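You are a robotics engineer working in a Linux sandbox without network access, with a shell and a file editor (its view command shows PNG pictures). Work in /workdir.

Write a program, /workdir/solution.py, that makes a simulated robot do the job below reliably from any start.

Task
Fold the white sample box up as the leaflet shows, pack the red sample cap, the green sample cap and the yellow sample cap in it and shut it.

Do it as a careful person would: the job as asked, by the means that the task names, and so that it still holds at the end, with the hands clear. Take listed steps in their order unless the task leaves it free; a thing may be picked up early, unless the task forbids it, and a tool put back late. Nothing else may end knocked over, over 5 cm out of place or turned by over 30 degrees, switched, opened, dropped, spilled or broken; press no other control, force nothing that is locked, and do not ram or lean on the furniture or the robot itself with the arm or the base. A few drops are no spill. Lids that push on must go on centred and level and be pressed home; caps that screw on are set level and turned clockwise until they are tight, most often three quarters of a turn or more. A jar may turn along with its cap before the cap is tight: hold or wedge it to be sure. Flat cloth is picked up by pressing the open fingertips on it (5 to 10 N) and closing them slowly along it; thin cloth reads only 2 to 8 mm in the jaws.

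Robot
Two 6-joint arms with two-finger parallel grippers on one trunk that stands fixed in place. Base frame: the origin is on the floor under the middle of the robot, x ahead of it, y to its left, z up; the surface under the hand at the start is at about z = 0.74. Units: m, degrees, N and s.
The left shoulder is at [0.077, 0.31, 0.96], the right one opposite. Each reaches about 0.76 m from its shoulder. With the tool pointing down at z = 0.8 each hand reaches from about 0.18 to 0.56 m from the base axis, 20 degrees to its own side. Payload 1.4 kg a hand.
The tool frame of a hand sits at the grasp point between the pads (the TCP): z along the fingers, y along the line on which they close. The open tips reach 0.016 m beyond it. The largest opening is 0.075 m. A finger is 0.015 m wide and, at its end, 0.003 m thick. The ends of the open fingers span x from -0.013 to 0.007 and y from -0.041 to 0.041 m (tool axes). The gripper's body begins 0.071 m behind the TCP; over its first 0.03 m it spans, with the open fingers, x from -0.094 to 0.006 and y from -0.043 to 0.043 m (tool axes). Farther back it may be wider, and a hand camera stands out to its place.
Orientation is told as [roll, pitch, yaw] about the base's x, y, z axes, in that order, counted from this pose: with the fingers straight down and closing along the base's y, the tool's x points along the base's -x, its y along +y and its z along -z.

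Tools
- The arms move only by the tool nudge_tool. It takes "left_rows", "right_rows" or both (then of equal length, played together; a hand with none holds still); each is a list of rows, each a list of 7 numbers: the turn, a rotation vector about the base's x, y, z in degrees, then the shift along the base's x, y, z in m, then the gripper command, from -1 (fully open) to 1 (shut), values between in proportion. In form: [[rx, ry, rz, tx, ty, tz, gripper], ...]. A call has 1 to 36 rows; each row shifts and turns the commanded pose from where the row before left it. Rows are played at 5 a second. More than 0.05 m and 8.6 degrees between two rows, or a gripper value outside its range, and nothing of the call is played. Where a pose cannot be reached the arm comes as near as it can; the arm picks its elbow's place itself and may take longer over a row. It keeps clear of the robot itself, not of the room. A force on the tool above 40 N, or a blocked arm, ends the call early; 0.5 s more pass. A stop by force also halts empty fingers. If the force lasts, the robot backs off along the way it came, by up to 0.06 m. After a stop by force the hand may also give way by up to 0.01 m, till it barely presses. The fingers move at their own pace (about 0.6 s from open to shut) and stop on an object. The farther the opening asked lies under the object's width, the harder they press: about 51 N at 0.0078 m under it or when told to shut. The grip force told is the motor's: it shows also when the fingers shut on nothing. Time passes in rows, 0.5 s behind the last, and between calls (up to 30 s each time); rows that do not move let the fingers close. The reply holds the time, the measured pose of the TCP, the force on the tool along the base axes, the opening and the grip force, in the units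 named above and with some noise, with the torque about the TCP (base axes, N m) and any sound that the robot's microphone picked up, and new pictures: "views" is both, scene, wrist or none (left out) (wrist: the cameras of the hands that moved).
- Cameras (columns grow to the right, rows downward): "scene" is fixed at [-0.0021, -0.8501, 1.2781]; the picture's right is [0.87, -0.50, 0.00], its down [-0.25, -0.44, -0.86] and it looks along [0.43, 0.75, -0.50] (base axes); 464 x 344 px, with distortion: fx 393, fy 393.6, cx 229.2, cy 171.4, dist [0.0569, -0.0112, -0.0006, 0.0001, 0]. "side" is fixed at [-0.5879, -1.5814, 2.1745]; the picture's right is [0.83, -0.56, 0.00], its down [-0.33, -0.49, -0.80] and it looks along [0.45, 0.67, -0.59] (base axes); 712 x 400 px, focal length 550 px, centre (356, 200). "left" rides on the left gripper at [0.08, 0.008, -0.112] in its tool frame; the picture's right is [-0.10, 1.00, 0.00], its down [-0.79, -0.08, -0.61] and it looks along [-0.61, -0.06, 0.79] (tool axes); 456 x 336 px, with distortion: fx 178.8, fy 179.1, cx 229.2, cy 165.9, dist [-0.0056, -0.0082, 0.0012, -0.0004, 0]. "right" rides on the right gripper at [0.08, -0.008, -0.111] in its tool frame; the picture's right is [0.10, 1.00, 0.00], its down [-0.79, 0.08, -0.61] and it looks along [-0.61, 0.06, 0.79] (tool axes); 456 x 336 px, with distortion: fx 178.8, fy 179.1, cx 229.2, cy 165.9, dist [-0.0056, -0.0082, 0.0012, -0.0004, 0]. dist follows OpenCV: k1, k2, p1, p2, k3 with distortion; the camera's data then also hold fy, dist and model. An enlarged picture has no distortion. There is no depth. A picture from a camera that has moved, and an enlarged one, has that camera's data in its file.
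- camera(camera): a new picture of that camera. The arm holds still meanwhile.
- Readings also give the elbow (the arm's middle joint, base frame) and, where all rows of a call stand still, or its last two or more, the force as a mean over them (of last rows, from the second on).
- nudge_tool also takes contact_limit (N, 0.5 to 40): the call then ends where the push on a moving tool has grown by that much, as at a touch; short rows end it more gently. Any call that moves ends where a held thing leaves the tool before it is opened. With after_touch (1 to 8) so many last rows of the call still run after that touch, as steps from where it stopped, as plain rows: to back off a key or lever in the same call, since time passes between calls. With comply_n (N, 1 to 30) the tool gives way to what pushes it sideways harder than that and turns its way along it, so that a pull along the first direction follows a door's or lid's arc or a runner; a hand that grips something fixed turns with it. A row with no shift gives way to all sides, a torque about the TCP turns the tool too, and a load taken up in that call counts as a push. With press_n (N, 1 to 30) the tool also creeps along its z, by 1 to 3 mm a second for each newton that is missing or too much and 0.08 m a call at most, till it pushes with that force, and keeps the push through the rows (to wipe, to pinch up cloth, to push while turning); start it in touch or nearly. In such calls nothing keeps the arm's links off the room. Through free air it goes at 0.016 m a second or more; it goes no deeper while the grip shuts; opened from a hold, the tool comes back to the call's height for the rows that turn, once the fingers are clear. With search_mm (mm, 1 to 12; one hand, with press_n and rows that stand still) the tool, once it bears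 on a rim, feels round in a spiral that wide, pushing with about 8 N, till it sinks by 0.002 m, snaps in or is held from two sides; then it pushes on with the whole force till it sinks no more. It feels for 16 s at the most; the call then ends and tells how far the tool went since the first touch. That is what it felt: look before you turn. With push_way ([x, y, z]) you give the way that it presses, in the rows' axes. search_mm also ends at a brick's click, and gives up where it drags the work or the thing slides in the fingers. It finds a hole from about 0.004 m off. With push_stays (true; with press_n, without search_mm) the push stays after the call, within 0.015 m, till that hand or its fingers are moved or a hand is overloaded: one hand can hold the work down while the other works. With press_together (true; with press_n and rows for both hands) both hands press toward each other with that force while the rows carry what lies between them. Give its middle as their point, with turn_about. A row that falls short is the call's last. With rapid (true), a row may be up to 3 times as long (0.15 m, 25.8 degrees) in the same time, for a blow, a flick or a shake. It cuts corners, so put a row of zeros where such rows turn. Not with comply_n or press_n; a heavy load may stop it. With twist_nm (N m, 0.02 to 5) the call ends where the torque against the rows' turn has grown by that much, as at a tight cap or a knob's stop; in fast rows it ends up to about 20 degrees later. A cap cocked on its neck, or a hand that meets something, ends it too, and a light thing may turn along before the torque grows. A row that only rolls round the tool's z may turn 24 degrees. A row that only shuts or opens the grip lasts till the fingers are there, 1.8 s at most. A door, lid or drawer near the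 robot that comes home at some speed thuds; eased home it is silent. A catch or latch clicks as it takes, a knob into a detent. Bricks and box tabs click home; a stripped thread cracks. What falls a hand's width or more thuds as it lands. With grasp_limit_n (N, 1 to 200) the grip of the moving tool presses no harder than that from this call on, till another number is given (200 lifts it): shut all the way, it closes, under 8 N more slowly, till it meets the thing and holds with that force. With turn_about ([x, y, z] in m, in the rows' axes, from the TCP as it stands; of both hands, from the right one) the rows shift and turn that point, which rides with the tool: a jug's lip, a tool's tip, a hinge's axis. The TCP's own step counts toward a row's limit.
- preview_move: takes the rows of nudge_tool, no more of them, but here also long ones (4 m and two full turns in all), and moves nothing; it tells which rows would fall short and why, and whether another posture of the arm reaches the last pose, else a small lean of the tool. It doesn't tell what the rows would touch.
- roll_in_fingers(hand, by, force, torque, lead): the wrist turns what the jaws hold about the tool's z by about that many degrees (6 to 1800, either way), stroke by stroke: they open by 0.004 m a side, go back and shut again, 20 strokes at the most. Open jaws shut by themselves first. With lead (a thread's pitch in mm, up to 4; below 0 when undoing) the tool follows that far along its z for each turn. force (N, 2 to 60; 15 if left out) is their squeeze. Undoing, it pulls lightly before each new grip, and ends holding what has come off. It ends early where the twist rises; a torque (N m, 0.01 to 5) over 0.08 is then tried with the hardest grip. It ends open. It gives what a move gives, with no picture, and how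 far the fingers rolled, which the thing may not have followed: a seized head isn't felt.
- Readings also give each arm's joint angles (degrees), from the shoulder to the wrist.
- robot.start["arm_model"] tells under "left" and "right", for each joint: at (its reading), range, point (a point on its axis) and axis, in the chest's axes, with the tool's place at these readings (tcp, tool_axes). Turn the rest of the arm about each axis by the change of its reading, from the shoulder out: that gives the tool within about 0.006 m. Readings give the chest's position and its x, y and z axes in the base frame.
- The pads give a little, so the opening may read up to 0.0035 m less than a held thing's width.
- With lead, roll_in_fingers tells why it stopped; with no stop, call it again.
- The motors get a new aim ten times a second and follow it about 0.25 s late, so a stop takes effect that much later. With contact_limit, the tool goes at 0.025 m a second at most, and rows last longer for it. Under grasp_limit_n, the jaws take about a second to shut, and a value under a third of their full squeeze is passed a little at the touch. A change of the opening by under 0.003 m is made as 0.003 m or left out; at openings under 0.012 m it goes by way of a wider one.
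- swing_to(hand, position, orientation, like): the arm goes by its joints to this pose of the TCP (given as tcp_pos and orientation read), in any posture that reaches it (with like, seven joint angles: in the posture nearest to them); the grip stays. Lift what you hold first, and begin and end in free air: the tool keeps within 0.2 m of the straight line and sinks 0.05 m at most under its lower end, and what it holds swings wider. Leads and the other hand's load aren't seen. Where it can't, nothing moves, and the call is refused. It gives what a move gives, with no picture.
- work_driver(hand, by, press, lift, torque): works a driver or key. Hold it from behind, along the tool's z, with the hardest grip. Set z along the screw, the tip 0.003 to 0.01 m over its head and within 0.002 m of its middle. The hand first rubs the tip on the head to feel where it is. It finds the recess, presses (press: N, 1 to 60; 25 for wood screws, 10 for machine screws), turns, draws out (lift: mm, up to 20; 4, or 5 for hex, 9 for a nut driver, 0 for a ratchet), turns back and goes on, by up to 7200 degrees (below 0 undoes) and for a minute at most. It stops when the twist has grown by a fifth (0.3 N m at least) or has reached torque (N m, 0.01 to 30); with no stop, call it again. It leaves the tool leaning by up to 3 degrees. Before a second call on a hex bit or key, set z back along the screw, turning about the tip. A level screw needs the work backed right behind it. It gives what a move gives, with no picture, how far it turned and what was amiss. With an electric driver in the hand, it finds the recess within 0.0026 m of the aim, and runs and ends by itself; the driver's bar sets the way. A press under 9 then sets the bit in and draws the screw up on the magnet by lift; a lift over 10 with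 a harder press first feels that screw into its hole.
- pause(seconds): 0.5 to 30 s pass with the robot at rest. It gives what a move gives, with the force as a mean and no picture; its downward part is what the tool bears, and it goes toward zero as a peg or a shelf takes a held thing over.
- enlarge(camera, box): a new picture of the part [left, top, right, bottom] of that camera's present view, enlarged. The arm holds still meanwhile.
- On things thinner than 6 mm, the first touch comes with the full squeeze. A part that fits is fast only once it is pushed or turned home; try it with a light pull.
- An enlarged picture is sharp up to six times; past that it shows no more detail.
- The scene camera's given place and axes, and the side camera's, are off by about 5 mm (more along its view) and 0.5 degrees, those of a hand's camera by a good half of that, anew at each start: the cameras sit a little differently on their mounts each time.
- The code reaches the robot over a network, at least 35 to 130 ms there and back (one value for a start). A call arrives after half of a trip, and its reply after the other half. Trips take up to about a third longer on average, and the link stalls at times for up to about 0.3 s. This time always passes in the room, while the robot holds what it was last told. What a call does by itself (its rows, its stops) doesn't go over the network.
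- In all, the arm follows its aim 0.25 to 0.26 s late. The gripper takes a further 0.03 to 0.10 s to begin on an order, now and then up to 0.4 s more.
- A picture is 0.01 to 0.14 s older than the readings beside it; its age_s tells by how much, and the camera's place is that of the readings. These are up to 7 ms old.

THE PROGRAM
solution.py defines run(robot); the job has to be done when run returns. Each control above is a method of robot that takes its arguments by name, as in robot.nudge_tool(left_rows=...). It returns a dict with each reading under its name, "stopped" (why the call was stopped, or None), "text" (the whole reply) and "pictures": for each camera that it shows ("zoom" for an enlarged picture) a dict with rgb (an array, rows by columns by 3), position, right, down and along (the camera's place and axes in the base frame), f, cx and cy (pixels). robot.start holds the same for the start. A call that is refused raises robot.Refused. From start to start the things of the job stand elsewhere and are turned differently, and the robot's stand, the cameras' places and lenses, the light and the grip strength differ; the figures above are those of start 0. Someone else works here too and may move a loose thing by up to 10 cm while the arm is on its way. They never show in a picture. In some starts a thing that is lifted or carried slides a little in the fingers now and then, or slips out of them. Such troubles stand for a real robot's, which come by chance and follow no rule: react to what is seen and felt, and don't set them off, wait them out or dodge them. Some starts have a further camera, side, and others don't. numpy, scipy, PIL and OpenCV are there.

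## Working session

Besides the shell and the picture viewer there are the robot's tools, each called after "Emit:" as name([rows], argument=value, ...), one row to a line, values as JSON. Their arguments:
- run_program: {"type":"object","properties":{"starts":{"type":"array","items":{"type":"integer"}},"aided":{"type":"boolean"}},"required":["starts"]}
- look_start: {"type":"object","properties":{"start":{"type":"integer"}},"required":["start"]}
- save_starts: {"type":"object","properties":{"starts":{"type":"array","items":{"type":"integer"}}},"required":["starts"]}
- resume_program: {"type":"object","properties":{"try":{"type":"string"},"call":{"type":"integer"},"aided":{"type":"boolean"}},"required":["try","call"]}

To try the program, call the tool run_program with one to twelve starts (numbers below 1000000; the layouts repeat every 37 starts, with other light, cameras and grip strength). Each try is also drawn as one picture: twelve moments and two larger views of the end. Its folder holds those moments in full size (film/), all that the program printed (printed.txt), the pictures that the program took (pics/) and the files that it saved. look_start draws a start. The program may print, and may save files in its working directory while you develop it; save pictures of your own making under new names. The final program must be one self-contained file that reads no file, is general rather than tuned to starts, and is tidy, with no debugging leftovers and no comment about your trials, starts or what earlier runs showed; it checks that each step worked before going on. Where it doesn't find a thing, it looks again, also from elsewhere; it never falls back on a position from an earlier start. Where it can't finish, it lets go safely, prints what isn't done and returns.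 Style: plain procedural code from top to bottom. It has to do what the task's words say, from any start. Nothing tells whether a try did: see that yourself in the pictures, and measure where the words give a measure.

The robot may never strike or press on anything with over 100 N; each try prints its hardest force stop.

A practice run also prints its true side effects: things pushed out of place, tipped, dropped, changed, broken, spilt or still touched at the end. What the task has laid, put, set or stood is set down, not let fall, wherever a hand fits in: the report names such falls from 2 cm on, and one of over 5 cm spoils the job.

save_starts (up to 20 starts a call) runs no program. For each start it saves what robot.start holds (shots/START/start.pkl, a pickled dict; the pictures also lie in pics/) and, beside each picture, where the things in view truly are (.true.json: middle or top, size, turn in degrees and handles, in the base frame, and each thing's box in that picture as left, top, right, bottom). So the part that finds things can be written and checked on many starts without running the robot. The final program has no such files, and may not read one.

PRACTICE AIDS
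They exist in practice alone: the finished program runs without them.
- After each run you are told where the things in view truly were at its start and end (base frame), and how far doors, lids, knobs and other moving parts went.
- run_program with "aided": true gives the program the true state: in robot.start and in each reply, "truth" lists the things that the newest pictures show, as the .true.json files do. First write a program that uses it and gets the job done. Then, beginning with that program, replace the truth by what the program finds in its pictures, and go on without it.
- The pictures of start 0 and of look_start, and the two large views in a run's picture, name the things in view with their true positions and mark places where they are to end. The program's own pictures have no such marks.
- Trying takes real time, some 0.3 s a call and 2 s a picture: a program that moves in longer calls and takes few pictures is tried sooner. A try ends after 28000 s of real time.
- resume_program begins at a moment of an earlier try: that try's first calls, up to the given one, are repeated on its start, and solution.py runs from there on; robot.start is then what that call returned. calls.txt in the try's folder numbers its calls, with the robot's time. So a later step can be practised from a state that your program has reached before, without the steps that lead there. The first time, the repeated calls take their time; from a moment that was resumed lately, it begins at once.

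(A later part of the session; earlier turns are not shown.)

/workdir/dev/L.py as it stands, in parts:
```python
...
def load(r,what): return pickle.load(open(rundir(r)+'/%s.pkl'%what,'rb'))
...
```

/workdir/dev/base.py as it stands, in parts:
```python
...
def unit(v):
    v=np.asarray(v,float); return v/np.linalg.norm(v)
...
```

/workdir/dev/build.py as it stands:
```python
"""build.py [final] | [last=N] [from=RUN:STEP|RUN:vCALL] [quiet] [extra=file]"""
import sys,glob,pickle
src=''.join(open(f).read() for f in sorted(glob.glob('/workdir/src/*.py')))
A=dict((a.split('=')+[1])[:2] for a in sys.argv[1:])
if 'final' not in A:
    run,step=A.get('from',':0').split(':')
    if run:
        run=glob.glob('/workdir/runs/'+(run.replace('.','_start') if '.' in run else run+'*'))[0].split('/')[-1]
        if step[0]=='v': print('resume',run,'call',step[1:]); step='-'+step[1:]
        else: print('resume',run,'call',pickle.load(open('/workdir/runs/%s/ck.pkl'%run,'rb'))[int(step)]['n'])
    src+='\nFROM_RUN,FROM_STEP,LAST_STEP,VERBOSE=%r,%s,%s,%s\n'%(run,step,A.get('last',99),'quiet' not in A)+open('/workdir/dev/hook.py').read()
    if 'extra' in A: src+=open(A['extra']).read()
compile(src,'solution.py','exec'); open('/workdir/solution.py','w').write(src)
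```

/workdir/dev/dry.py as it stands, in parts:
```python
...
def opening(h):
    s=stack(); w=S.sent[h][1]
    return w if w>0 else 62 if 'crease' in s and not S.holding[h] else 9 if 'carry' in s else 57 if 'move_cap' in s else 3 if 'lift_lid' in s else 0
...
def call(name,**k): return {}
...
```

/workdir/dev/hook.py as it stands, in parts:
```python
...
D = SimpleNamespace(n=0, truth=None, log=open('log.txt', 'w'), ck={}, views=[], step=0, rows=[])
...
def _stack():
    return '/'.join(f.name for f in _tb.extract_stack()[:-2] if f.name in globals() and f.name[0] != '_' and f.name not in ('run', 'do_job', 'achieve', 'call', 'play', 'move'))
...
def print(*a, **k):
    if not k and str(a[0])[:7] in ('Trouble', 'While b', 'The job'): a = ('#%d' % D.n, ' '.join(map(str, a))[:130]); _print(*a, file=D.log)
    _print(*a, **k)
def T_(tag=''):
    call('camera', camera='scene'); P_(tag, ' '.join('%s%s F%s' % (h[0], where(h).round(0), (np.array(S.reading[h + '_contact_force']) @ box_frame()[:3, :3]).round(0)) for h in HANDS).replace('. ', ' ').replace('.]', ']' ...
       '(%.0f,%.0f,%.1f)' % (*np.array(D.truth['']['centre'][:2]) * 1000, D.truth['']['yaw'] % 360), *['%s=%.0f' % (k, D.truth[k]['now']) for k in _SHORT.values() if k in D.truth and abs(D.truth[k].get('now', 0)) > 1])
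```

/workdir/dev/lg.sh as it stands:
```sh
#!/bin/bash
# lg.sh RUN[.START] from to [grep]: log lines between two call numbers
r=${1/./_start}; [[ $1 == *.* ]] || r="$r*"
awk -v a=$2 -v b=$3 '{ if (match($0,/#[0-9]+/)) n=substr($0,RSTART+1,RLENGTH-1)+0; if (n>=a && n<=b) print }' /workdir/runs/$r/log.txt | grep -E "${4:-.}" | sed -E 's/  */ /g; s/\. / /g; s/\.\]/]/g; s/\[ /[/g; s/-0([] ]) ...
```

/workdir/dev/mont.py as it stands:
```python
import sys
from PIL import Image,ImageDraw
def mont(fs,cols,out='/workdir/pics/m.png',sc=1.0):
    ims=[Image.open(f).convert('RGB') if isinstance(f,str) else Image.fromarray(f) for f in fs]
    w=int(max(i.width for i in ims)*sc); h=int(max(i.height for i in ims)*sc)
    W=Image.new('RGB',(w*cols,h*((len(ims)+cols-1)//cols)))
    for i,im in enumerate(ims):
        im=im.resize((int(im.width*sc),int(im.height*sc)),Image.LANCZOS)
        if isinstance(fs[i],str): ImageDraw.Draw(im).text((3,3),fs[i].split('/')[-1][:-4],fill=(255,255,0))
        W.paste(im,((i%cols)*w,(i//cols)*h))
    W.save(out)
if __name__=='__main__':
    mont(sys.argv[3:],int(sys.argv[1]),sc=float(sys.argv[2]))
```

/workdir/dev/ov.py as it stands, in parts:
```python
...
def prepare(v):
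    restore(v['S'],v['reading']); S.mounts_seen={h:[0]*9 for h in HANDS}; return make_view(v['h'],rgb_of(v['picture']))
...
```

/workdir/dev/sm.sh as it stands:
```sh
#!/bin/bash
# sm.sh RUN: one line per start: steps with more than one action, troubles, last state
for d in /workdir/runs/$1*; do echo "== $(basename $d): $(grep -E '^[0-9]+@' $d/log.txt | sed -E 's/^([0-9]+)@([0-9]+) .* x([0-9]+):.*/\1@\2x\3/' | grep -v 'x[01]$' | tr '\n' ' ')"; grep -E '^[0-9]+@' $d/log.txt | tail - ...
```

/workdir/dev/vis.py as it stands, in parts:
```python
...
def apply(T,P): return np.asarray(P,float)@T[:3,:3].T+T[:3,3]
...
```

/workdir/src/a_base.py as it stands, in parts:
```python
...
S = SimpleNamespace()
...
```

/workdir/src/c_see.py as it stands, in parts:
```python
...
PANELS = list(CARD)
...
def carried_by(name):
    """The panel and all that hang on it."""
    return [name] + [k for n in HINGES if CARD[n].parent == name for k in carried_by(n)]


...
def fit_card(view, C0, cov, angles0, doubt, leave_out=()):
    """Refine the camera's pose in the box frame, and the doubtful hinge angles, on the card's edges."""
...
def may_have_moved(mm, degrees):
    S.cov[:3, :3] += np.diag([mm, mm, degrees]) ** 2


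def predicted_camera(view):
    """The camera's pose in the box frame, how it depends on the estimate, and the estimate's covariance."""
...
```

```bash
cd /workdir; cat dev/ov.py; dev/sm.sh 087; W=230 dev/lg.sh 087.0 255 330 'SEE|HEARD|Trouble|STOP|====|roll_front'
```

```text
"""ov.py RUN n...: the views of these calls with the outline that the program expected after its fit (green hit, red miss)"""
exec(open('/workdir/dev/L.py').read())
from mont import mont
def rgb_of(p): return p if 'rgb' in p else dict(p,rgb=cv2.imdecode(p['png'],1))
def prepare(v):
    restore(v['S'],v['reading']); S.mounts_seen={h:[0]*9 for h in HANDS}; return make_view(v['h'],rgb_of(v['picture']))
def drawn(view,v,sc=2):
    im=cv2.resize(rgb_of(v['picture'])['rgb'],None,fx=sc,fy=sc,interpolation=cv2.INTER_CUBIC)
    o=outline(view,inv(box_frame())@camera_pose(view),S.angle); r,clear=find_edges(view,o,np.full(len(o.P),1.3))
    for u,ok in zip(o.U,(clear>0.15)&(np.abs(r)<2.2*o.noise)): cv2.circle(im,tuple(((u+.5)*sc-.5).round().astype(int).tolist()),1,(0,255,0) if ok else (255,0,0),-1)
    cv2.putText(im,str(v['n']),(5,22),0,.7,(255,255,0),2); return im
if __name__=='__main__':
    out=[]
    for n in sys.argv[1:]:
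        if '.' in n or n[0]=='0' or n[0]=='r': V=load(n.lstrip('r'),'views'); continue
        v=[v for v in V if v['n']==int(n)][0]; view=prepare(v); may_have_moved(3,1); print(n,absorb(view),list(S.unknown)); out.append(drawn(view,v))
    mont(out,2 if len(out)>1 else 1,sc=1 if len(out)<2 else 0.7)
== 087_start0: 14@316x4 
14@316 the tray stands by the caps x4: box 386,-90,179 (397,-129,179) rs=92 ls=91 rfe=94(90) rbe=94 lfe=94(87) lbe=85 fw=90(14) wt=99(38) iw=93(53)
== 087_start1: 2@31x2 17@394x2 19@455x2 
21@545 the lid is shut x1: box 391,32,178 (390,52,179) rs=91 ls=90 rfe=94(90) rbe=94 lfe=94(90) lbe=87 fw=87 wt=79(82) iw=97 bw=97(87) l=79(89) lf=62(90) rlw=95 llw=100
== 087_start10: 11@266x4 
11@266 a side is upright x4: box 401,-185,178 (399,-187,179) rs=90 ls=87 rfe=94 rbe=95 lfe=90 lbe=86 iw=15
== 087_start13: 
15@310 the red cap is packed x1: box 402,-41,180 (414,-39,181) rs=91 ls=90 rfe=94(90) rbe=95 lfe=93(90) lbe=87 fw=89 wt=81 iw=98
== 087_start14: 1@8x3 2@52x2 4@143x2 7@244x2 13@370x4 
13@370 the tabs are locked x4: box 399,-192,177 (415,-188,177) rs=91 ls=92 rfe=94 rbe=94 lfe=95 lbe=87 fw=43 wt=1 iw=12
== 087_start4: 4@73x3 5@177x2 7@257x2 13@361x4 
13@361 the tabs are locked x4: box 386,-140,181 (401,-143,180) rs=92 ls=92 rfe=94 rbe=93 lfe=94 lbe=93 fw=42 wt=2(9) iw=14(10)
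#255 SEE l raise_front/look/sees_box ok 232/0.96 box 386,-181,177 (396,-183,177) rs=91 ls=91 rfe=94 rbe=94 lfe=94 lbe=85 wt=0(7) iw=13(5)
#263 SEE l raise_front/inspect/sees_box ok 281/0.90 box 387,-181,177 (396,-183,177) rs=92 ls=91 rfe=94 rbe=94 lfe=94 lbe=85 fw=43 wt=2(10) iw=14(7)
==== step 13 call 263 the tabs are locked
 #264 roll_front/travel l [-2 -199 94] w0 F[-1 1 2]
#265 SEE l roll_front/look/sees_box ok 132/0.77 box 385,-178,177 (396,-183,177) rs=91 ls=91 rfe=94 rbe=94 lfe=94 lbe=85 fw=43 wt=3(10) iw=17(7)
 #266 roll_front l [0 -181 40] w0 F[1 -1 1] r [-2 33 0] w0 F[-1 -1 14]
 #267 roll_front/settle l [-1 -142 19] w0 F[-1 0 0] r [-2 33 0] w0 F[-1 0 16]
 #268 roll_front/trace l [-3 -120 29] w0 F[0 0 1] r [-2 33 0] w0 F[-1 0 16]
 #269 roll_front/trace l [-2 -110 39] w0 F[1 0 0] r [-2 33 0] w0 F[1 2 15]
 #270 roll_front/trace l [-2 -103 41] w0 F[-1 -3 0] r [-2 32 0] w0 F[0 2 16]
 #271 roll_front/trace l [4 -96 36] w0 F[-1 -2 0] r [-2 33 0] w0 F[0 3 16]
 #272 roll_front/trace l [3 -96 47] w19 F[0 -2 0] r [-2 33 0] w0 F[1 4 17]
 #273 roll_front/trace l [0 -93 57] w34 F[0 -1 0] r [-2 33 0] w0 F[1 3 16]
 #274 roll_front/trace l [1 -89 58] w50 F[0 -1 0] r [-2 33 0] w0 F[-1 2 16]
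 #275 roll_front/trace l [2 -85 55] w56 F[0 -3 1] r [-2 33 0] w0 F[0 2 15]
 #276 roll_front/trace l [2 -82 52] w59 F[1 -3 3] r [-2 33 0] w0 F[1 2 16]
 #277 roll_front/trace l [1 -77 46] w56 F[1 -4 4] r [-2 33 0] w0 F[0 2 17]
 #278 roll_front/trace l [1 -75 47] w53 F[0 -3 3] r [-2 33 0] w0 F[-1 2 16]
 #279 roll_front/trace l [-1 -68 45] w50 F[0 -2 3] r [-2 33 0] w0 F[0 2 16]
 #280 roll_front/trace l [-1 -65 43] w46 F[1 -2 3] r [-2 33 0] w0 F[-1 3 17]
 #281 roll_front l [-4 -72 32] w40 F[1 0 6] r [-2 34 0] w0 F[-2 0 15]
 #282 roll_front l [-5 -80 31] w17 F[-1 0 6]
 #283 roll_front l [-3 -78 30] w17 F[1 -4 6]
 #284 roll_front l [-4 -82 32] w14 F[0 0 9]
 #285 roll_front l [-3 -79 33] w15 F[0 -3 6]
 #286 roll_front l [-4 -83 34] w11 F[2 1 10]
 #287 roll_front l [-2 -82 33] w10 F[2 -2 7]
 #288 roll_front l [-2 -81 33] w11 F[2 -4 7]
 #289 roll_front l [-3 -84 34] w11 F[0 2 9]
 #290 roll_front l [-3 -82 33] w10 F[4 -4 6]
 #291 roll_front l [-3 -84 34] w11 F[0 1 8]
 #292 roll_front l [-4 -84 33] w9 F[1 0 8]
 #293 roll_front l [-2 -82 32] w10 F[2 -3 7]
 #294 roll_front l [-3 -83 34] w11 F[2 0 7]
 #295 roll_front l [-2 -82 32] w10 F[1 -4 6]
 #296 roll_front l [-3 -83 34] w11 F[1 1 8]
 #297 roll_front l [-3 -84 32] w9 F[1 0 8]
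 #298 roll_front l [-5 -83 30] w32 F[1 1 1]
 #299 roll_front l [2 -90 95] w32 F[1 -2 1] r [-2 33 0] w0 F[0 1 15]
#300 SEE l roll_front/inspect/sees_box ok 133/0.55 box 387,-180,177 (396,-183,177) rs=92 ls=91 rfe=94(90) rbe=94 lfe=94(89) lbe=85 fw=90(52) wt=81?(53) iw=98?(66)
 #301 roll_front/inspect l [1 -93 138] w32 F[2 -1 -1] r [0 33 0] w0 F[0 0 15]
#302 SEE l roll_front/inspect/sees_box NO 124/0.60 box 387,-181,177 (396,-183,177) rs=92 ls=91 rfe=94(90) rbe=94 lfe=94(89) lbe=85 fw=90(52) wt=81?(53) iw=98?(66)
#302 SEE l roll_front/inspect/sees_box NO 119/0.59 box 387,-181,177 (396,-183,177) rs=92 ls=91 rfe=94(90) rbe=94 lfe=94(89) lbe=85 fw=90(52) wt=81?(53) iw=98?(66)
 #303 roll_front/inspect l [44 -92 152] w32 F[-1 1 1] r [0 32 0] w0 F[0 0 16]
#304 SEE l roll_front/inspect/sees_box ok 184/0.86 box 387,-184,178 (396,-183,177) rs=92 ls=91 rfe=94(90) rbe=94 lfe=94(89) lbe=85 fw=90(52) wt=97(53) iw=98?(66)
#304 Trouble before the tabs are locked: not all folds are seen
#310 SEE l recover/find_box NO 52/0.51 box 387,-184,178 (396,-183,177) rs=92 ls=91 rfe=94(90) rbe=94 lfe=94(89) lbe=85 fw=90(52) wt=97(53) iw=98?(66)
#312 SEE r recover/find_box ok 360/0.87 box 385,-181,177 (396,-183,177) rs=91 ls=91 rfe=94(90) rbe=94 lfe=94 lbe=85 fw=90 wt=97(53) iw=98?(66)
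#310 SEE l recover/find_box ok 116/0.81 box 385,-181,177 (396,-183,177) rs=91 ls=91 rfe=94(90) rbe=94 lfe=94(89) lbe=85 fw=90(52) wt=98(53) iw=93(66)
#314 SEE r recover/find_box ok 340/0.71 box 385,-181,177 (396,-183,177) rs=91 ls=90 rfe=94 rbe=94 lfe=94 lbe=85 fw=90 wt=98 iw=93
#316 SEE l recover/find_box ok 261/0.78 box 385,-182,178 (396,-183,177) rs=91 ls=90 rfe=94(90) rbe=94 lfe=94 lbe=85 fw=90(52) wt=98(53) iw=93(66)
==== step 14 call 316 the tray stands by the caps
#318 SEE l carry/look/sees_box ok 259/0.75 box 388,-182,177 (396,-183,177) rs=91 ls=90 rfe=94(90) rbe=94 lfe=94(89) lbe=85 fw=90(52) wt=98(53) iw=93(66)
#322 Trouble before the tray stands by the caps: the front wall is not in the jaws
#328 SEE l recover/find_box ok 113/0.81 box 385,-185,177 (397,-183,177) rs=91 ls=90 rfe=94 rbe=94 lfe=94 lbe=85 fw=90 wt=99 iw=94
#330 SEE r recover/find_box ok 353/0.86 box 387,-182,177 (397,-183,177) rs=91 ls=91 rfe=94(90) rbe=94 lfe=94 lbe=85 fw=90 wt=99(54) iw=94(67)
```

```bash
cd /workdir; W=230 dev/lg.sh 087.4 345 372 'SEE|HEARD|Trouble|STOP|====|roll_front'; W=230 dev/lg.sh 087.14 355 378 'SEE|HEARD|Trouble|STOP|====|roll_front'; python3 dev/ov.py 087.4 363 087.14 372 087.0 304
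```

```text
#347 SEE l stand_side/look/sees_box ok 163/0.93 box 386,-140,180 (402,-143,180) rs=91 ls=79 rfe=95 rbe=94 lfe=93 lbe=94 wt=0(5) iw=14(7)
==== step 11 call 347 a side is upright
#351 SEE l stand_side/look/sees_box ok 97/0.98 box 388,-140,180 (402,-143,180) rs=91 ls=91 rfe=94 rbe=94 lfe=94 lbe=94 wt=0(5) iw=14(7)
==== step 12 call 351 the front wall is up
#353 SEE l raise_front/look/sees_box ok 228/0.94 box 387,-140,180 (402,-143,180) rs=91 ls=92 rfe=94 rbe=94 lfe=94 lbe=94 wt=0(5) iw=14(7)
#361 SEE l raise_front/inspect/sees_box ok 281/0.89 box 388,-139,180 (402,-143,180) rs=91 ls=92 rfe=94 rbe=94 lfe=94 lbe=94 fw=42 wt=2(9) iw=15(10)
==== step 13 call 361 the tabs are locked
 #362 roll_front/travel l [0 -200 97] w0 F[0 1 0]
#363 SEE l roll_front/look/sees_box NO 80/0.47 box 388,-139,180 (402,-143,180) rs=91 ls=92 rfe=94 rbe=94 lfe=94 lbe=94 fw=42 wt=2(9) iw=15(10)
#363 SEE l roll_front/look/sees_box NO 78/0.46 box 388,-139,180 (402,-143,180) rs=91 ls=92 rfe=94 rbe=94 lfe=94 lbe=94 fw=42 wt=2(9) iw=15(10)
#363 Trouble before the tabs are locked: the left camera does not see the box where it was
#369 SEE l recover/find_box NO 101/0.62 box 388,-139,180 (402,-143,180) rs=91 ls=92 rfe=94 rbe=94 lfe=94 lbe=94 fw=42 wt=2(9) iw=15(10)
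#371 SEE r recover/find_box ok 397/0.94 box 387,-141,180 (402,-143,180) rs=91 ls=92 rfe=94 rbe=94 lfe=94 lbe=94 fw=42 wt=2(9) iw=14(10)
#369 SEE l recover/find_box NO 102/0.62 box 387,-141,180 (402,-143,180) rs=91 ls=92 rfe=94 rbe=94 lfe=94 lbe=94 fw=42 wt=2(9) iw=14(10)
#356 SEE l stand_side/look/sees_box ok 173/0.94 box 398,-192,177 (415,-188,177) rs=90 ls=77 rfe=95 rbe=94 lfe=94 lbe=87 iw=11
==== step 11 call 356 a side is upright
#360 SEE l stand_side/look/sees_box ok 97/0.98 box 399,-190,177 (415,-188,177) rs=90 ls=92 rfe=94 rbe=94 lfe=94 lbe=87 iw=11
==== step 12 call 360 the front wall is up
#362 SEE l raise_front/look/sees_box ok 239/0.97 box 399,-191,177 (415,-188,177) rs=91 ls=92 rfe=94 rbe=94 lfe=95 lbe=87 iw=11
#370 SEE l raise_front/inspect/sees_box ok 297/0.93 box 400,-190,177 (415,-188,177) rs=91 ls=92 rfe=94 rbe=94 lfe=95 lbe=87 fw=43 wt=1 iw=13
==== step 13 call 370 the tabs are locked
 #371 roll_front/travel l [0 -201 95] w0 F[0 0 0]
#372 SEE l roll_front/look/sees_box NO 83/0.46 box 400,-190,177 (415,-188,177) rs=91 ls=92 rfe=94 rbe=94 lfe=95 lbe=87 fw=43 wt=1 iw=13
#372 SEE l roll_front/look/sees_box NO 82/0.46 box 400,-190,177 (415,-188,177) rs=91 ls=92 rfe=94 rbe=94 lfe=95 lbe=87 fw=43 wt=1 iw=13
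#372 Trouble before the tabs are locked: the left camera does not see the box where it was
#378 SEE l recover/find_box NO 100/0.56 box 400,-190,177 (415,-188,177) rs=91 ls=92 rfe=94 rbe=94 lfe=95 lbe=87 fw=43 wt=1 iw=13
#378 SEE l recover/find_box NO 69/0.34 box 399,-191,177 (415,-188,177) rs=91 ls=92 rfe=94 rbe=94 lfe=95 lbe=87 fw=43 wt=0 iw=12
363 False []
372 False []
304 True ['inner']
```

View /workdir/pics/m.png

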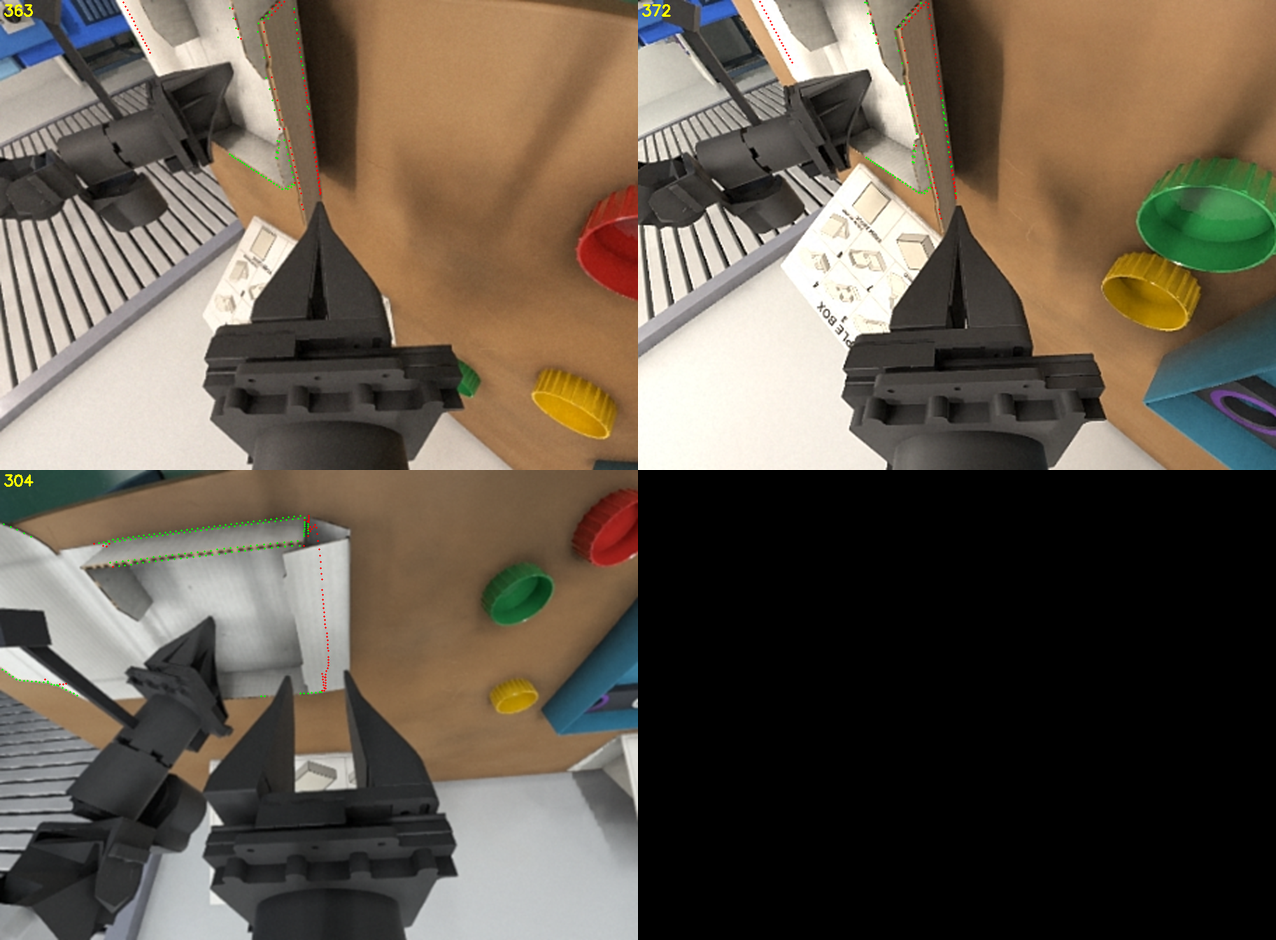

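```bash
cd /workdir; for s in 1 13; do n=$(grep -E '==== step 13' runs/087_start$s/log.txt | awk '{print $5}'); W=200 dev/lg.sh 087.$s $n $((n+28)) 'SEE|HEARD|Trouble|STOP|====|roll_front' | sed 's/ r \[.*//' ; done; ls runs/087_start0 runs/087_start0/film
```

```text
#320 SEE l raise_front/inspect/sees_box ok 296/0.93 box 375,-176,177 (373,-173,178) rs=91 ls=91 rfe=94 rbe=95 lfe=94 lbe=87 fw=44 wt=2(5) iw=14(11)
==== step 13 call 320 the tabs are locked
 #321 roll_front/travel l [2 -199 94] w0 F[-1 0 0]
#322 SEE l roll_front/look/sees_box ok 150/0.82 box 374,-174,177 (373,-173,178) rs=91 ls=91 rfe=94 rbe=95 lfe=95 lbe=87 fw=43 wt=3 iw=16(11)
 #323 roll_front l [2 -179 41] w0 F[1 0 0]
 #324 roll_front/settle l [3 -139 19] w0 F[1 -1 0]
 #325 roll_front/trace l [-2 -120 29] w0 F[0 -2 0]
 #326 roll_front/trace l [-2 -109 38] w0 F[1 -1 0]
 #327 roll_front/trace l [-1 -102 40] w0 F[-1 -2 0]
 #328 roll_front/trace l [1 -97 38] w0 F[0 -2 -1]
 #329 roll_front/trace l [1 -95 51] w19 F[0 -2 -1]
 #330 roll_front/trace l [0 -94 55] w34 F[0 -1 -1]
 #331 roll_front/trace l [0 -91 58] w50 F[0 -2 0]
 #332 roll_front/trace l [1 -87 55] w56 F[1 -3 2]
 #333 roll_front/trace l [1 -82 50] w59 F[0 -4 4]
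 #334 roll_front/trace l [1 -78 47] w56 F[-1 -4 4]
 #335 roll_front/trace l [0 -73 48] w53 F[0 -2 3]
 #336 roll_front/trace l [0 -67 46] w50 F[0 -2 4]
 #337 roll_front/trace l [0 -67 42] w46 F[2 -3 3]
 #338 roll_front l [-4 -71 25] w40 F[-1 0 3]
 #339 roll_front l [-2 -80 23] w20 F[0 -1 3]
 #340 roll_front l [-2 -80 24] w21 F[0 -5 5]
 #341 roll_front l [-3 -84 25] w12 F[-1 2 6]
 #342 roll_front l [-2 -85 25] w10 F[2 -5 5]
 #343 roll_front l [-3 -85 26] w12 F[-1 2 6]
 #344 roll_front l [-2 -84 25] w9 F[0 -1 3]
 #345 roll_front l [-2 -86 24] w11 F[1 -4 5]
 #346 roll_front l [-3 -85 24] w12 F[-1 3 6]
#347 HEARD roll_front click, click
 #347 roll_front l [-2 -85 23] w10 F[2 -4 5]
 #348 roll_front l [2 -86 16] w32 F[-2 1 0]
#266 SEE l raise_front/inspect/sees_box ok 279/0.89 box 393,-182,176 (408,-182,177) rs=92 ls=90 rfe=94 rbe=95 lfe=93 lbe=87 fw=42 wt=2(7) iw=15
==== step 13 call 266 the tabs are locked
 #267 roll_front/travel l [-1 -203 93] w0 F[0 1 0]
#268 SEE l roll_front/look/sees_box ok 116/0.69 box 392,-181,175 (408,-182,177) rs=92 ls=90 rfe=94 rbe=95 lfe=93 lbe=87 fw=41 wt=2(7) iw=17(12)
 #269 roll_front l [1 -183 40] w0 F[0 0 0]
 #270 roll_front/settle l [1 -143 18] w0 F[0 -1 1]
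 #271 roll_front/trace l [-1 -120 28] w0 F[1 -1 0]
 #272 roll_front/trace l [-1 -109 37] w0 F[0 -2 0]
 #273 roll_front/trace l [-1 -103 39] w0 F[0 -1 1]
 #274 roll_front/trace l [-1 -96 41] w0 F[0 -2 0]
 #275 roll_front/trace l [0 -95 52] w19 F[-1 -2 1]
 #276 roll_front/trace l [0 -95 55] w34 F[0 -1 -1]
 #277 roll_front/trace l [2 -90 56] w50 F[0 -1 0]
 #278 roll_front/trace l [2 -87 54] w56 F[0 -2 0]
 #279 roll_front/trace l [3 -82 50] w59 F[1 -4 2]
 #280 roll_front/trace l [2 -78 46] w56 F[0 -4 3]
 #281 roll_front/trace l [1 -72 50] w53 F[1 -3 3]
 #282 roll_front/trace l [0 -68 46] w50 F[0 -2 3]
 #283 roll_front/trace l [-1 -67 42] w46 F[1 -2 3]
 #284 roll_front l [-5 -72 25] w40 F[0 1 3]
 #285 roll_front l [-4 -81 24] w20 F[-3 1 3]
 #286 roll_front l [-3 -80 24] w20 F[2 -4 3]
 #287 roll_front l [-4 -85 25] w12 F[-1 2 6]
 #288 roll_front l [-3 -85 25] w10 F[0 -2 4]
 #289 roll_front l [-4 -85 26] w12 F[-1 2 6]
 #290 roll_front l [-4 -87 25] w9 F[-1 2 3]
 #291 roll_front l [-2 -85 24] w10 F[1 -4 4]
 #292 roll_front l [-4 -85 25] w12 F[0 5 5]
#293 HEARD roll_front click, click
 #293 roll_front l [-2 -85 24] w10 F[2 -4 3]
 #294 roll_front l [0 -90 17] w32 F[1 -1 0]
runs/087_start0:
calls.txt
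ck.pkl
film
film.png
log.txt
pics
printed.txt
rows.pkl
solution.py
views.pkl

runs/087_start0/film:
00_0s.png
01_24s.png
02_60s.png
03_86s.png
04_111s.png
05_141s.png
06_191s.png
07_241s.png
08_302s.png
09_378s.png
10_492s.png
11_594s.png
```

```bash
cd /workdir; cat dev/x3.py; cat dev/sub.py; cat dev/L.py; cat dev/mont.py; cat > dev/x4.py <<'E'
_move0 = move
def move(h, *a, **k):
    _move0(h, *a, **k)
    if 'roll_front' in _stack() and D.n > 276:
        T_('#%d w%.0f' % (D.n, opening('left')))
        if D.n < 300: call('enlarge', camera='scene', box=[170, 130, 330, 250])
E
python3 dev/build.py from=087.0:13 last=13 extra=dev/x4.py
```

```text
def springs(h, q, a):
    now, points, axes = forward(h, q)
    J = np.cross(axes, apply(now, a.at) - points)
    return np.degrees(J @ box_frame()[:3, :3] @ a.F / STIFFNESS), 1
def do_job():
    look('right')
    name, C, L, R, w, push = ('side', 1), vec(86.4, 50), 51.6, pointing(90, (0, 20), (7, 0)), 75, 5.5
    d, r = outward(name), L - 10
    at = fingertip(R, d, w); inward = -d
    a = S.holding['left']._replace(F=vec(2.5, 0, -25)); S.holding['left'] = None
    play({'left': [command('left', a)]}, step=30, wait=8, press_n=25, push_way=[0, 0, -1], push_stays=True); T_('pressed %s' % (S.sent['left'][0] - read_pose('left'))[:3, 3].round(0))
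    def aim(x, z, F=vec()): return Aim(C + x * d + z * Z, R, w, F, at)
    def arc(angle):
        c, s = cos_sin(angle)
        if angle > 90:
            F = np.interp(angle, [60, 160], [32, 39]) * push / r * (c * Z + s * inward)
            return aim(r * c + 3 * s, 3 + r * s - 3 * c, F)
        F = np.interp(angle, [start, 40, 60, 85], [0, 1.5, 1.5, 0]) * Z + np.interp(angle, [60, 75], [1, 0.8]) * push * inward
        return aim(L * c + 3 * s - 0.75, L * s - np.interp(angle, [55, 75, 90], [under, under + 3, 9]), F)
    start, (c, s) = S.angle[name], cos_sin(S.angle[name])
    under = min(12, L * s + 2)
    move('right', aim(L * c + 10, L * s + 12))
    settle('right', aim(L * c + 6, 7), step=12)
    move('right', aim(L * c + 4, L * s - under, -1 * Z), step=4, wait=1); T_('down %s' % where('right', at).round(0))
    move('right', aim(L * c, L * s - under, push * inward - Z), step=12, wait=1); T_('touch %s' % where('right', at).round(0))
    for a in (20, 30, 40, 50, 62):
        move('right', arc(a), step=6, wait=1); T_('%d %s' % (a, where('right', at).round(0)))
    for a in (76, 90, 105, 120, 135):
        trace('right', [arc(a)], gain=0.5, most=30); T_('%d %s' % (a, where('right', at).round(0)))
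def sub(f,*pairs):
    s=open('/workdir/src/'+f).read()
    for a,b in zip(pairs[::2],pairs[1::2]):
        assert a in s,(f,a); s=s.replace(a,b)
    open('/workdir/src/'+f,'w').write(s)
"""offline access to the program and to a run's records"""
import sys,glob,pickle,types,os
os.chdir('/workdir')
exec(''.join(open(f).read() for f in sorted(glob.glob('/workdir/src/*.py'))))
np.set_printoptions(suppress=True,linewidth=220)
def rundir(r): return sorted(glob.glob("/workdir/runs/%s"%(r.replace(".","_start") if "." in r else r+"*")))[0]
def load(r,what): return pickle.load(open(rundir(r)+'/%s.pkl'%what,'rb'))
def restore(blob,reading=None):
    S.__dict__.update(pickle.loads(blob)); S.holding={h:a and Aim(*a) for h,a in S.holding.items()}
    if reading: S.reading=reading
def _chain(a,b,r,n): return [(*(np.array(a,float)+(np.array(b,float)-a)*t),r) for t in np.linspace(0,1,n)]
_BODY=np.array([(x,y,-75,13) for x in(-84,-58,-32,-6) for y in(-31,0,31)]+_chain((-44,0,-112),(-44,0,-175),29,4)+_chain((0,0,-150),(60,0,-131),9,4)+[(90,0,-121,19)],float)
_FINGER=np.array([(0,1.6,13,3),(0,2,4,4),(-10,2,4,4),(1,3,-9,5),(-22,3,-9,5),(1,6,-24,6),(-18,6,-24,6),(-36,6,-24,6),(-4,13,-50,11),(-30,13,-50,11),(-52,13,-48,11),(-72,13,-56,10),(-88,13,-60,8)],float)
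def spheres(h,q,w):
    T,pts,axs=forward(h,q)
    F=_FINGER+[0,w/2,0,0]; H=np.vstack([F,F*[1,-1,1,1],_BODY]); H=np.c_[apply(T,H[:,:3]),H[:,3]]
    out=(pts[4]-pts[5])@axs[4]; o=axs[4]*np.sign(out); c=pts[4]-o*abs(out)
    wrist=[(*(c+o*40),36),(*(c+o*66),36),(*c,30),(*pts[3],36),(*((pts[3]+c+o*70)/2),28)]
    A=np.vstack([H,wrist,_chain(pts[2],pts[3],33,8)[:-1],_chain(pts[1],pts[2],36,8)])
    return A,['finger']*26+['rail']*12+['motor']*4+['cam']*5+['wrist']*5+['fore']*7+['upper']*8
def arm_gap(ql,wl,qr,wr):
    A,na=spheres('left',ql,wl); B,nb=spheres('right',qr,wr)
    G=norm(A[:,None,:3]-B[None,:,:3],axis=2)-A[:,None,3]-B[None,:,3]; i,j=np.unravel_index(G.argmin(),G.shape)
    return '%4.0f %s/%s'%(G.min(),na[i],nb[j])
import sys
from PIL import Image,ImageDraw
def mont(fs,cols,out='/workdir/pics/m.png',sc=1.0):
    ims=[Image.open(f).convert('RGB') if isinstance(f,str) else Image.fromarray(f) for f in fs]
    w=int(max(i.width for i in ims)*sc); h=int(max(i.height for i in ims)*sc)
    W=Image.new('RGB',(w*cols,h*((len(ims)+cols-1)//cols)))
    for i,im in enumerate(ims):
        im=im.resize((int(im.width*sc),int(im.height*sc)),Image.LANCZOS)
        if isinstance(fs[i],str): ImageDraw.Draw(im).text((3,3),fs[i].split('/')[-1][:-4],fill=(255,255,0))
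        W.paste(im,((i%cols)*w,(i//cols)*h))
    W.save(out)
if __name__=='__main__':
    mont(sys.argv[3:],int(sys.argv[1]),sc=float(sys.argv[2]))
resume 087_start0 call 263
```

Emit:
resume_program(try="087_start0", call=263, aided=true)

```text
start 0: the program ran to its end; ended at 462 s after 71 calls; force stops 0; side effects: sample carton is still touched; picture: runs/088_start0/film.png
truly, at the start (base frame, m): white sample box middle [0.533, -0.187, 0.741], turned 173.0 degrees; red sample cap middle [0.353, 0.183, 0.753], turned 56.0 degrees; white sample box inside top [0.533, -0.189, 0.743], turned 173.0 degrees; green sample cap middle [0.356, 0.006, 0.753], turned -33.0 degrees; yellow sample cap middle [0.591, 0.193, 0.753], turned -134.0 degrees; white sample box right side middle [0.422, -0.173, 0.741], turned to 0.0 degrees (shut 90.0, open 0.0); white paste jar middle [0.335, 0.465, 0.759], turned -90.0 degrees; white sample box right back ear middle [0.407, -0.289, 0.741], turned to 0.0 degrees (shut 90.0, open 0.0); purple paste jar middle [0.335, 0.295, 0.759], turned -90.0 degrees; white sample box right front ear middle [0.438, -0.056, 0.741], turned to -0.0 degrees (shut 90.0, open 0.0); white sample box back wall middle [0.518, -0.304, 0.741], turned to -0.0 degrees (shut 90.0, open 0.0); white sample box right lid wing middle [0.402, -0.405, 0.741], turned to 0.0 degrees (shut 90.0, open 0.0); white sample box front wall middle [0.549, -0.071, 0.741], turned to -0.0 degrees (shut 90.0, open 0.0); white sample box lid middle [0.504, -0.415, 0.741], turned to 0.0 degrees (shut 90.0, open 0.0); white sample box wall top middle [0.552, -0.042, 0.741], turned to -0.0 degrees (shut 90.0, open 0.0); white sample box inner wall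 middle [0.556, -0.014, 0.741], turned to 0.0 degrees (shut 90.0, open 0.0)
truly, at the end (base frame, m): white sample box middle [0.396, -0.183, 0.741], turned 177.0 degrees; red sample cap middle [0.353, 0.183, 0.753], turned 56.0 degrees; white sample box inside top [0.396, -0.184, 0.743], turned 177.0 degrees; green sample cap middle [0.409, 0.118, 0.753], turned -15.0 degrees; yellow sample cap middle [0.591, 0.193, 0.753], turned -134.0 degrees; white sample box right back ear middle [0.334, -0.266, 0.767], turned to 92.9 degrees (shut 90.0, open 0.0); white sample box left back ear middle [0.449, -0.276, 0.767], turned to 84.7 degrees (shut 90.0, open 0.0); white sample box back wall middle [0.39, -0.3, 0.741], turned to 0.0 degrees (shut 90.0, open 0.0); white sample box left side middle [0.482, -0.187, 0.767], turned to 90.1 degrees (shut 90.0, open 0.0); white sample box right side middle [0.31, -0.178, 0.767], turned to 91.0 degrees (shut 90.0, open 0.0); white sample box inner wall middle [0.401, -0.087, 0.792], turned to 65.9 degrees (shut 90.0, open 0.0); white sample box wall top middle [0.403, -0.061, 0.785], turned to 53.4 degrees (shut 90.0, open 0.0); white sample box front wall middle [0.402, -0.075, 0.762], turned to 52.2 degrees (shut 90.0, open 0.0); white sample box left front ear middle [0.458, -0.097, 0.767], turned to 88.9 degrees (shut 90.0, open 0.0); white sample box right front ear middle [0.344, -0.091, 0.767], turned to 89.5 degrees (shut 90.0, open 0.0); white sample box lid middle [0.384, -0.412, 0.741], turned to -0.0 degrees (shut 90.0, open 0.0)
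truly, parts that move: white sample box right side turns from 90 (shut) to 0 (open) degrees: 0 at the start, 0 to 161.1 on the way, 91 at the end; white sample box right back ear turns from 90 (shut) to 0 (open) degrees: 0 at the start, -78.6 to 172 on the way, 92.9 at the end; white sample box right front ear turns from 90 (shut) to 0 (open) degrees: -0 at the start, -78.6 to 172 on the way, 89.5 at the end; white sample box back wall turns from 90 (shut) to 0 (open) degrees: -0 at the start, -0 to 0.1 on the way, 0 at the end; white sample box right lid wing turns from 90 (shut) to 0 (open) degrees: 0 at the start, 0 to 0 on the way, 0 at the end; white sample box front wall turns from 90 (shut) to 0 (open) degrees: -0 at the start, -0.1 to 90.6 on the way, 52.2 at the end; white sample box lid turns from 90 (shut) to 0 (open) degrees: 0 at the start, -0.1 to 0 on the way, -0 at the end; white sample box wall top turns from 90 (shut) to 0 (open) degrees: -0 at the start, -0.1 to 98.4 on the way, 53.4 at the end
 33 -0] F[ 0 0 17] (396,-183,177.0) rs=91 ls=90 rfe=91 rbe=93 lfe=91 lbe=85 fw=90 wt=95 iw=63
#298 w12 l[ -3 -83 32] F[ 1 -0 8] r[-1 33 -0] F[ 0 1 17] (396,-183,177.0) rs=91 ls=90 rfe=90 rbe=93 lfe=90 lbe=85 fw=89 wt=77 iw=92
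#301 w13 l[ -3 -80 33] F[-1 -1 6] r[-1 33 -0] F[-0 1 15] (396,-183,177.0) rs=91 ls=90 rfe=92 rbe=93 lfe=92 lbe=85 fw=91 wt=74 iw=96
#303 w11 l[ -4 -83 33] F[0 1 9] r[-1 33 -0] F[-1 1 16] (396,-183,177.0) rs=91 ls=90 rfe=90 rbe=93 lfe=90 lbe=85 fw=90 wt=60 iw=111
#305 w9 l[ -4 -84 32] F[ 2 -2 7] r[-1 33 -0] F[-1 1 16] (396,-183,177.0) rs=91 ls=90 rfe=90 rbe=93 lfe=90 lbe=85 fw=90 wt=70 iw=109
#307 w10 l[ -2 -82 32] F[ 2 -4 6] r[-1 33 -0] F[ 0 1 16] (396,-183,177.0) rs=91 ls=90 rfe=91 rbe=93 lfe=91 lbe=85 fw=90 wt=69 iw=110
#309 w11 l[ -4 -83 33] F[0 2 8] r[-1 33 -0] F[-1 0 16] (396,-183,177.0) rs=91 ls=90 rfe=90 rbe=93 lfe=90 lbe=85 fw=90 wt=54 iw=116
#311 w10 l[ -2 -82 31] F[ 2 -3 6] r[-1 33 -0] F[-0 1 17] (396,-183,177.0) rs=91 ls=90 rfe=90 rbe=93 lfe=90 lbe=85 fw=90 wt=74 iw=106
#313 w11 l[ -4 -83 33] F[-0 1 8] r[-1 33 -0] F[ 0 0 16] (396,-183,177.0) rs=91 ls=90 rfe=90 rbe=93 lfe=90 lbe=85 fw=90 wt=58 iw=114
#315 w9 l[ -4 -84 32] F[ 2 -1 6] r[-1 33 -0] F[-0 1 16] (396,-183,177.0) rs=91 ls=90 rfe=90 rbe=93 lfe=90 lbe=85 fw=90 wt=70 iw=110
#317 w10 l[ -2 -82 31] F[ 2 -3 6] r[-1 33 -0] F[-0 0 17] (396,-183,177.0) rs=91 ls=90 rfe=90 rbe=93 lfe=90 lbe=85 fw=90 wt=76 iw=104
#319 w12 l[ -3 -83 33] F[0 0 8] r[-1 33 -0] F[-1 2 16] (396,-183,177.0) rs=91 ls=90 rfe=90 rbe=93 lfe=90 lbe=85 fw=90 wt=58 iw=113
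#321 w10 l[ -2 -82 31] F[ 2 -2 6] r[-1 33 -0] F[-0 0 16] (396,-183,177.0) rs=91 ls=90 rfe=90 rbe=93 lfe=90 lbe=85 fw=90 wt=78 iw=102
#323 w11 l[ -3 -83 33] F[0 1 8] r[-1 33 -0] F[-0 0 16] (396,-183,177.0) rs=91 ls=90 rfe=90 rbe=93 lfe=90 lbe=85 fw=90 wt=61 iw=111
#325 w9 l[ -4 -84 31] F[ 1 -1 7] r[-1 33 -0] F[-0 1 16] (396,-183,177.0) rs=91 ls=90 rfe=90 rbe=93 lfe=90 lbe=85 fw=90 wt=69 iw=109
#327 w32 l[ -6 -82 29] F[1 1 2] r[-1 33 -0] F[ 1 1 16] (396,-183,177.0) rs=91 ls=90 rfe=90 rbe=93 lfe=89 lbe=85 fw=87 wt=66 iw=84
#329 w32 l[ -0 -90 98] F[ 1 -1 0] r[-1 33 -0] F[ 1 0 17] (396,-183,177.0) rs=91 ls=90 rfe=90 rbe=93 lfe=89 lbe=85 fw=52 wt=53 iw=66
#332 w32 l[ -2 -93 140] F[-2 2 2] r[ 1 31 -0] F[-0 -0 15] (396,-183,177.0) rs=91 ls=90 rfe=90 rbe=93 lfe=89 lbe=85 fw=52 wt=53 iw=66
13@263 the tabs are locked x1: box 389,-182,178 (396,-183,177) rs=91 ls=91 rfe=94(90) rbe=94 lfe=94(89) lbe=85 fw=90(52) wt=81(53) iw=98(66)
calls 334 clock 462.2
```

```bash
cd /workdir; head -9 runs/088_start0/printed.txt | cut -c1-200; ls runs/088_start0/pics | tr '\n' ' '; python3 dev/mont.py 3 0.9 $(ls runs/088_start0/pics/*zoom*.png | sed -n '2,7p')
```

```text
#277 w56 l[ 2 -77 47] F[ 1 -4 4] r[-1 33 -0] F[-0 2 17] (396,-183,177.0) rs=91 ls=90 rfe=93 rbe=93 lfe=93 lbe=85 fw=91 wt=48 iw=19
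#280 w53 l[ 1 -74 47] F[-0 -3 4] r[-1 33 -0] F[ 0 2 18] (396,-183,177.0) rs=91 ls=90 rfe=94 rbe=93 lfe=93 lbe=85 fw=91 wt=58 iw=19
#283 w50 l[ -1 -68 44] F[ 1 -3 3] r[-1 33 -0] F[ 0 1 18] (396,-183,177.0) rs=91 ls=90 rfe=94 rbe=93 lfe=93 lbe=85 fw=91 wt=70 iw=18
#286 w46 l[ -2 -65 43] F[ 1 -2 3] r[-1 33 -0] F[ 0 3 16] (396,-183,177.0) rs=91 ls=90 rfe=94 rbe=93 lfe=93 lbe=85 fw=91 wt=80 iw=17
#289 w40 l[ -4 -73 32] F[ 2 -1 6] r[-1 33 -0] F[-0 2 16] (396,-183,177.0) rs=91 ls=90 rfe=93 rbe=93 lfe=92 lbe=85 fw=91 wt=98 iw=24
#292 w16 l[ -4 -80 31] F[-1 -1 7] r[-1 33 -0] F[-1 2 16] (396,-183,177.0) rs=91 ls=90 rfe=91 rbe=93 lfe=91 lbe=85 fw=90 wt=97 iw=61
#295 w17 l[ -3 -78 30] F[ 3 -5 5] r[-1 33 -0] F[ 0 0 17] (396,-183,177.0) rs=91 ls=90 rfe=91 rbe=93 lfe=91 lbe=85 fw=90 wt=95 iw=63
#298 w12 l[ -3 -83 32] F[ 1 -0 8] r[-1 33 -0] F[ 0 1 17] (396,-183,177.0) rs=91 ls=90 rfe=90 rbe=93 lfe=90 lbe=85 fw=89 wt=77 iw=92
#301 w13 l[ -3 -80 33] F[-1 -1 6] r[-1 33 -0] F[-0 1 15] (396,-183,177.0) rs=91 ls=90 rfe=92 rbe=93 lfe=92 lbe=85 fw=91 wt=74 iw=96
303_left.json 303_left.png 305_left.json 305_left.png 319_scene.json 319_scene.png 320_zoom.json 320_zoom.png 322_scene.json 322_scene.png 323_zoom.json 323_zoom.png 325_scene.json 325_scene.png 326_zoom.json 326_zoom.png 328_scene.json 328_scene.png 329_zoom.json 329_zoom.png 331_scene.json 331_scene.png 332_zoom.json 332_zoom.png 334_scene.json 334_scene.png 335_zoom.json 335_zoom.png 337_scene.json 337_scene.png 338_zoom.json 338_zoom.png 340_scene.json 340_scene.png 341_zoom.json 341_zoom.png 343_scene.json 343_scene.png 345_scene.json 345_scene.png 347_scene.json 347_scene.png 349_scene.json 349_scene.png 351_scene.json 351_scene.png 353_scene.json 353_scene.png 355_scene.json 355_scene.png 357_scene.json 357_scene.png 359_scene.json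 359_scene.png 361_scene.json 361_scene.png 363_scene.json 363_scene.png 365_scene.json 365_scene.png 367_scene.json 367_scene.png 369_scene.json 369_scene.png 371_scene.json 371_scene.png 372_left.json 372_left.png 374_scene.json 374_scene.png 375_left.json 375_left.png 
```

View /workdir/pics/m.png

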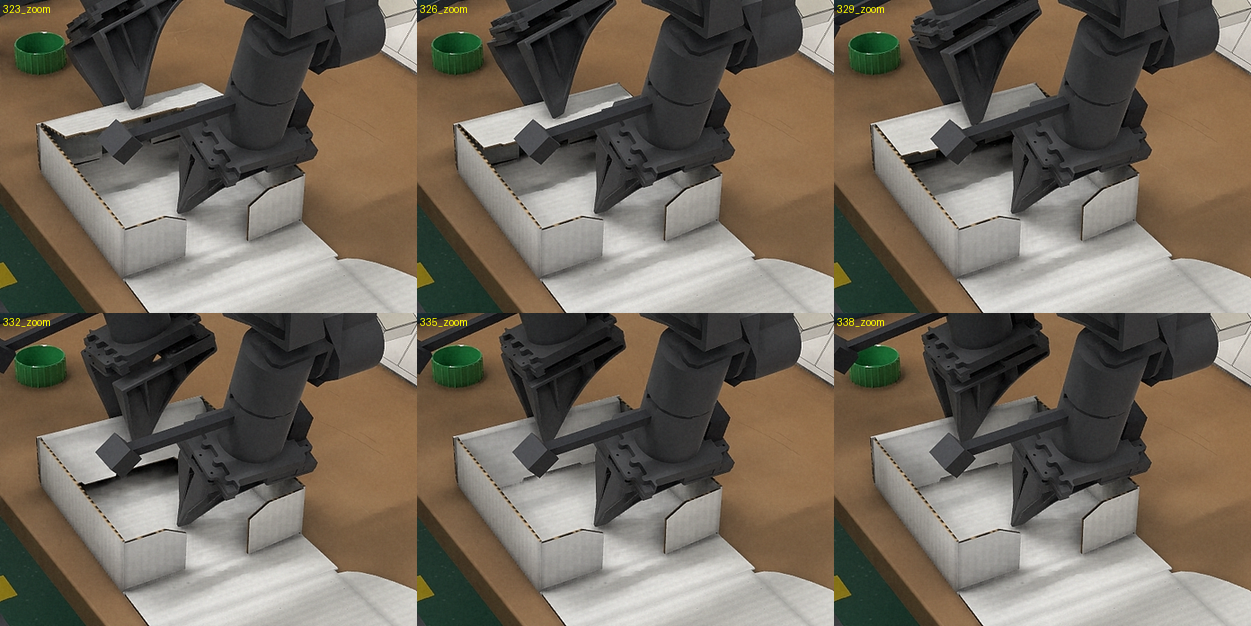

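```bash
cd /workdir; cat > dev/v6.py <<'E'
exec(open('/workdir/dev/ov.py').read().split("if __name__")[0])
from multiprocessing import Pool
def job(r):
    rows=[]
    for v in load(r,'views'):
        if v['n']<40: continue
        view=prepare(v); may_have_moved(3,1)
        C,H,x,cov=predicted_camera(view)
        lo=[k for n in S.unknown for k in carried_by(n)]
        fit=fit_card(view,C,H@cov@H.T,S.angle,S.doubt,lo)
        if fit.hits<40 or fit.share<0.45: continue
        o=fit.outline; eye=fit.C[:3,3]
        for j,n in enumerate(PANELS):
            k=o.panel==j
            if k.any():
                F=o.frames[n]; up=np.sign(apply(inv(F),eye)[2]-1.5); N=up*F[:3,2]
                graze=np.degrees(np.arcsin(np.abs(unit(eye-o.P[k])@N)))
                rows+= [(N[2],g,hh,j) for g,hh in zip(graze,fit.hit[k])]
    return np.array(rows)
A=np.vstack(Pool(6).map(job,['087.%d'%s for s in (0,1,4,10,13,14)]))
for a,b in zip([-1,-.8,-.6,-.4,-.2,.2,.5,.8],[-.8,-.6,-.4,-.2,.2,.5,.8,1.01]):
    k=(A[:,0]>=a)&(A[:,0]<b)
    print('%5.1f'%a,*['%6d %.2f |'%((k&m).sum(),A[k&m,2].mean() if (k&m).any() else 0) for m in [(A[:,1]>=g0)&(A[:,1]<g1) for g0,g1 in ((0,5),(5,10),(10,20),(20,40),(40,91))]])
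for j,n in enumerate(PANELS): print(n,(A[:,3]==j).sum(),A[A[:,3]==j,2].mean().round(2),end='; ')
E
nproc; time python3 dev/v6.py
```

```text
2
 -1.0      0 0.00 |      0 0.00 |      0 0.00 |      0 0.00 |      0 0.00 |
 -0.8    322 0.40 |      0 0.00 |      0 0.00 |      0 0.00 |      0 0.00 |
 -0.6      0 0.00 |      0 0.00 |    525 0.30 |    330 0.62 |      0 0.00 |
 -0.4     92 0.93 |      0 0.00 |    203 0.90 |    104 0.66 |     17 0.00 |
 -0.2   5785 0.86 |   3560 0.89 |   7303 0.91 |  10188 0.90 |   6228 0.84 |
  0.2    361 0.86 |     85 0.99 |    406 0.69 |    174 0.57 |    622 0.84 |
  0.5      0 0.00 |      0 0.00 |    146 0.89 |    431 0.95 |   1160 0.95 |
  0.8      2 1.00 |     13 1.00 |   2059 0.83 |  12968 0.92 |  24270 0.95 |
floor 9171 0.94; front 3730 0.84; top 1277 0.7; inner 7878 0.88; back 2180 0.96; lid 1838 0.64; flap 4090 0.94; ('side', 1) 16182 0.93; ('ear', 1, -1) 3767 0.85; ('ear', 1, 1) 2858 0.77; ('wing', 1) 4634 0.93; ('side', -1) 8297 0.95; ('ear', -1, -1) 3588 0.87; ('ear', -1, 1) 3327 0.9; ('wing', -1) 4537 0.95; 
real	0m9.495s
user	0m17.836s
sys	0m0.409s
```

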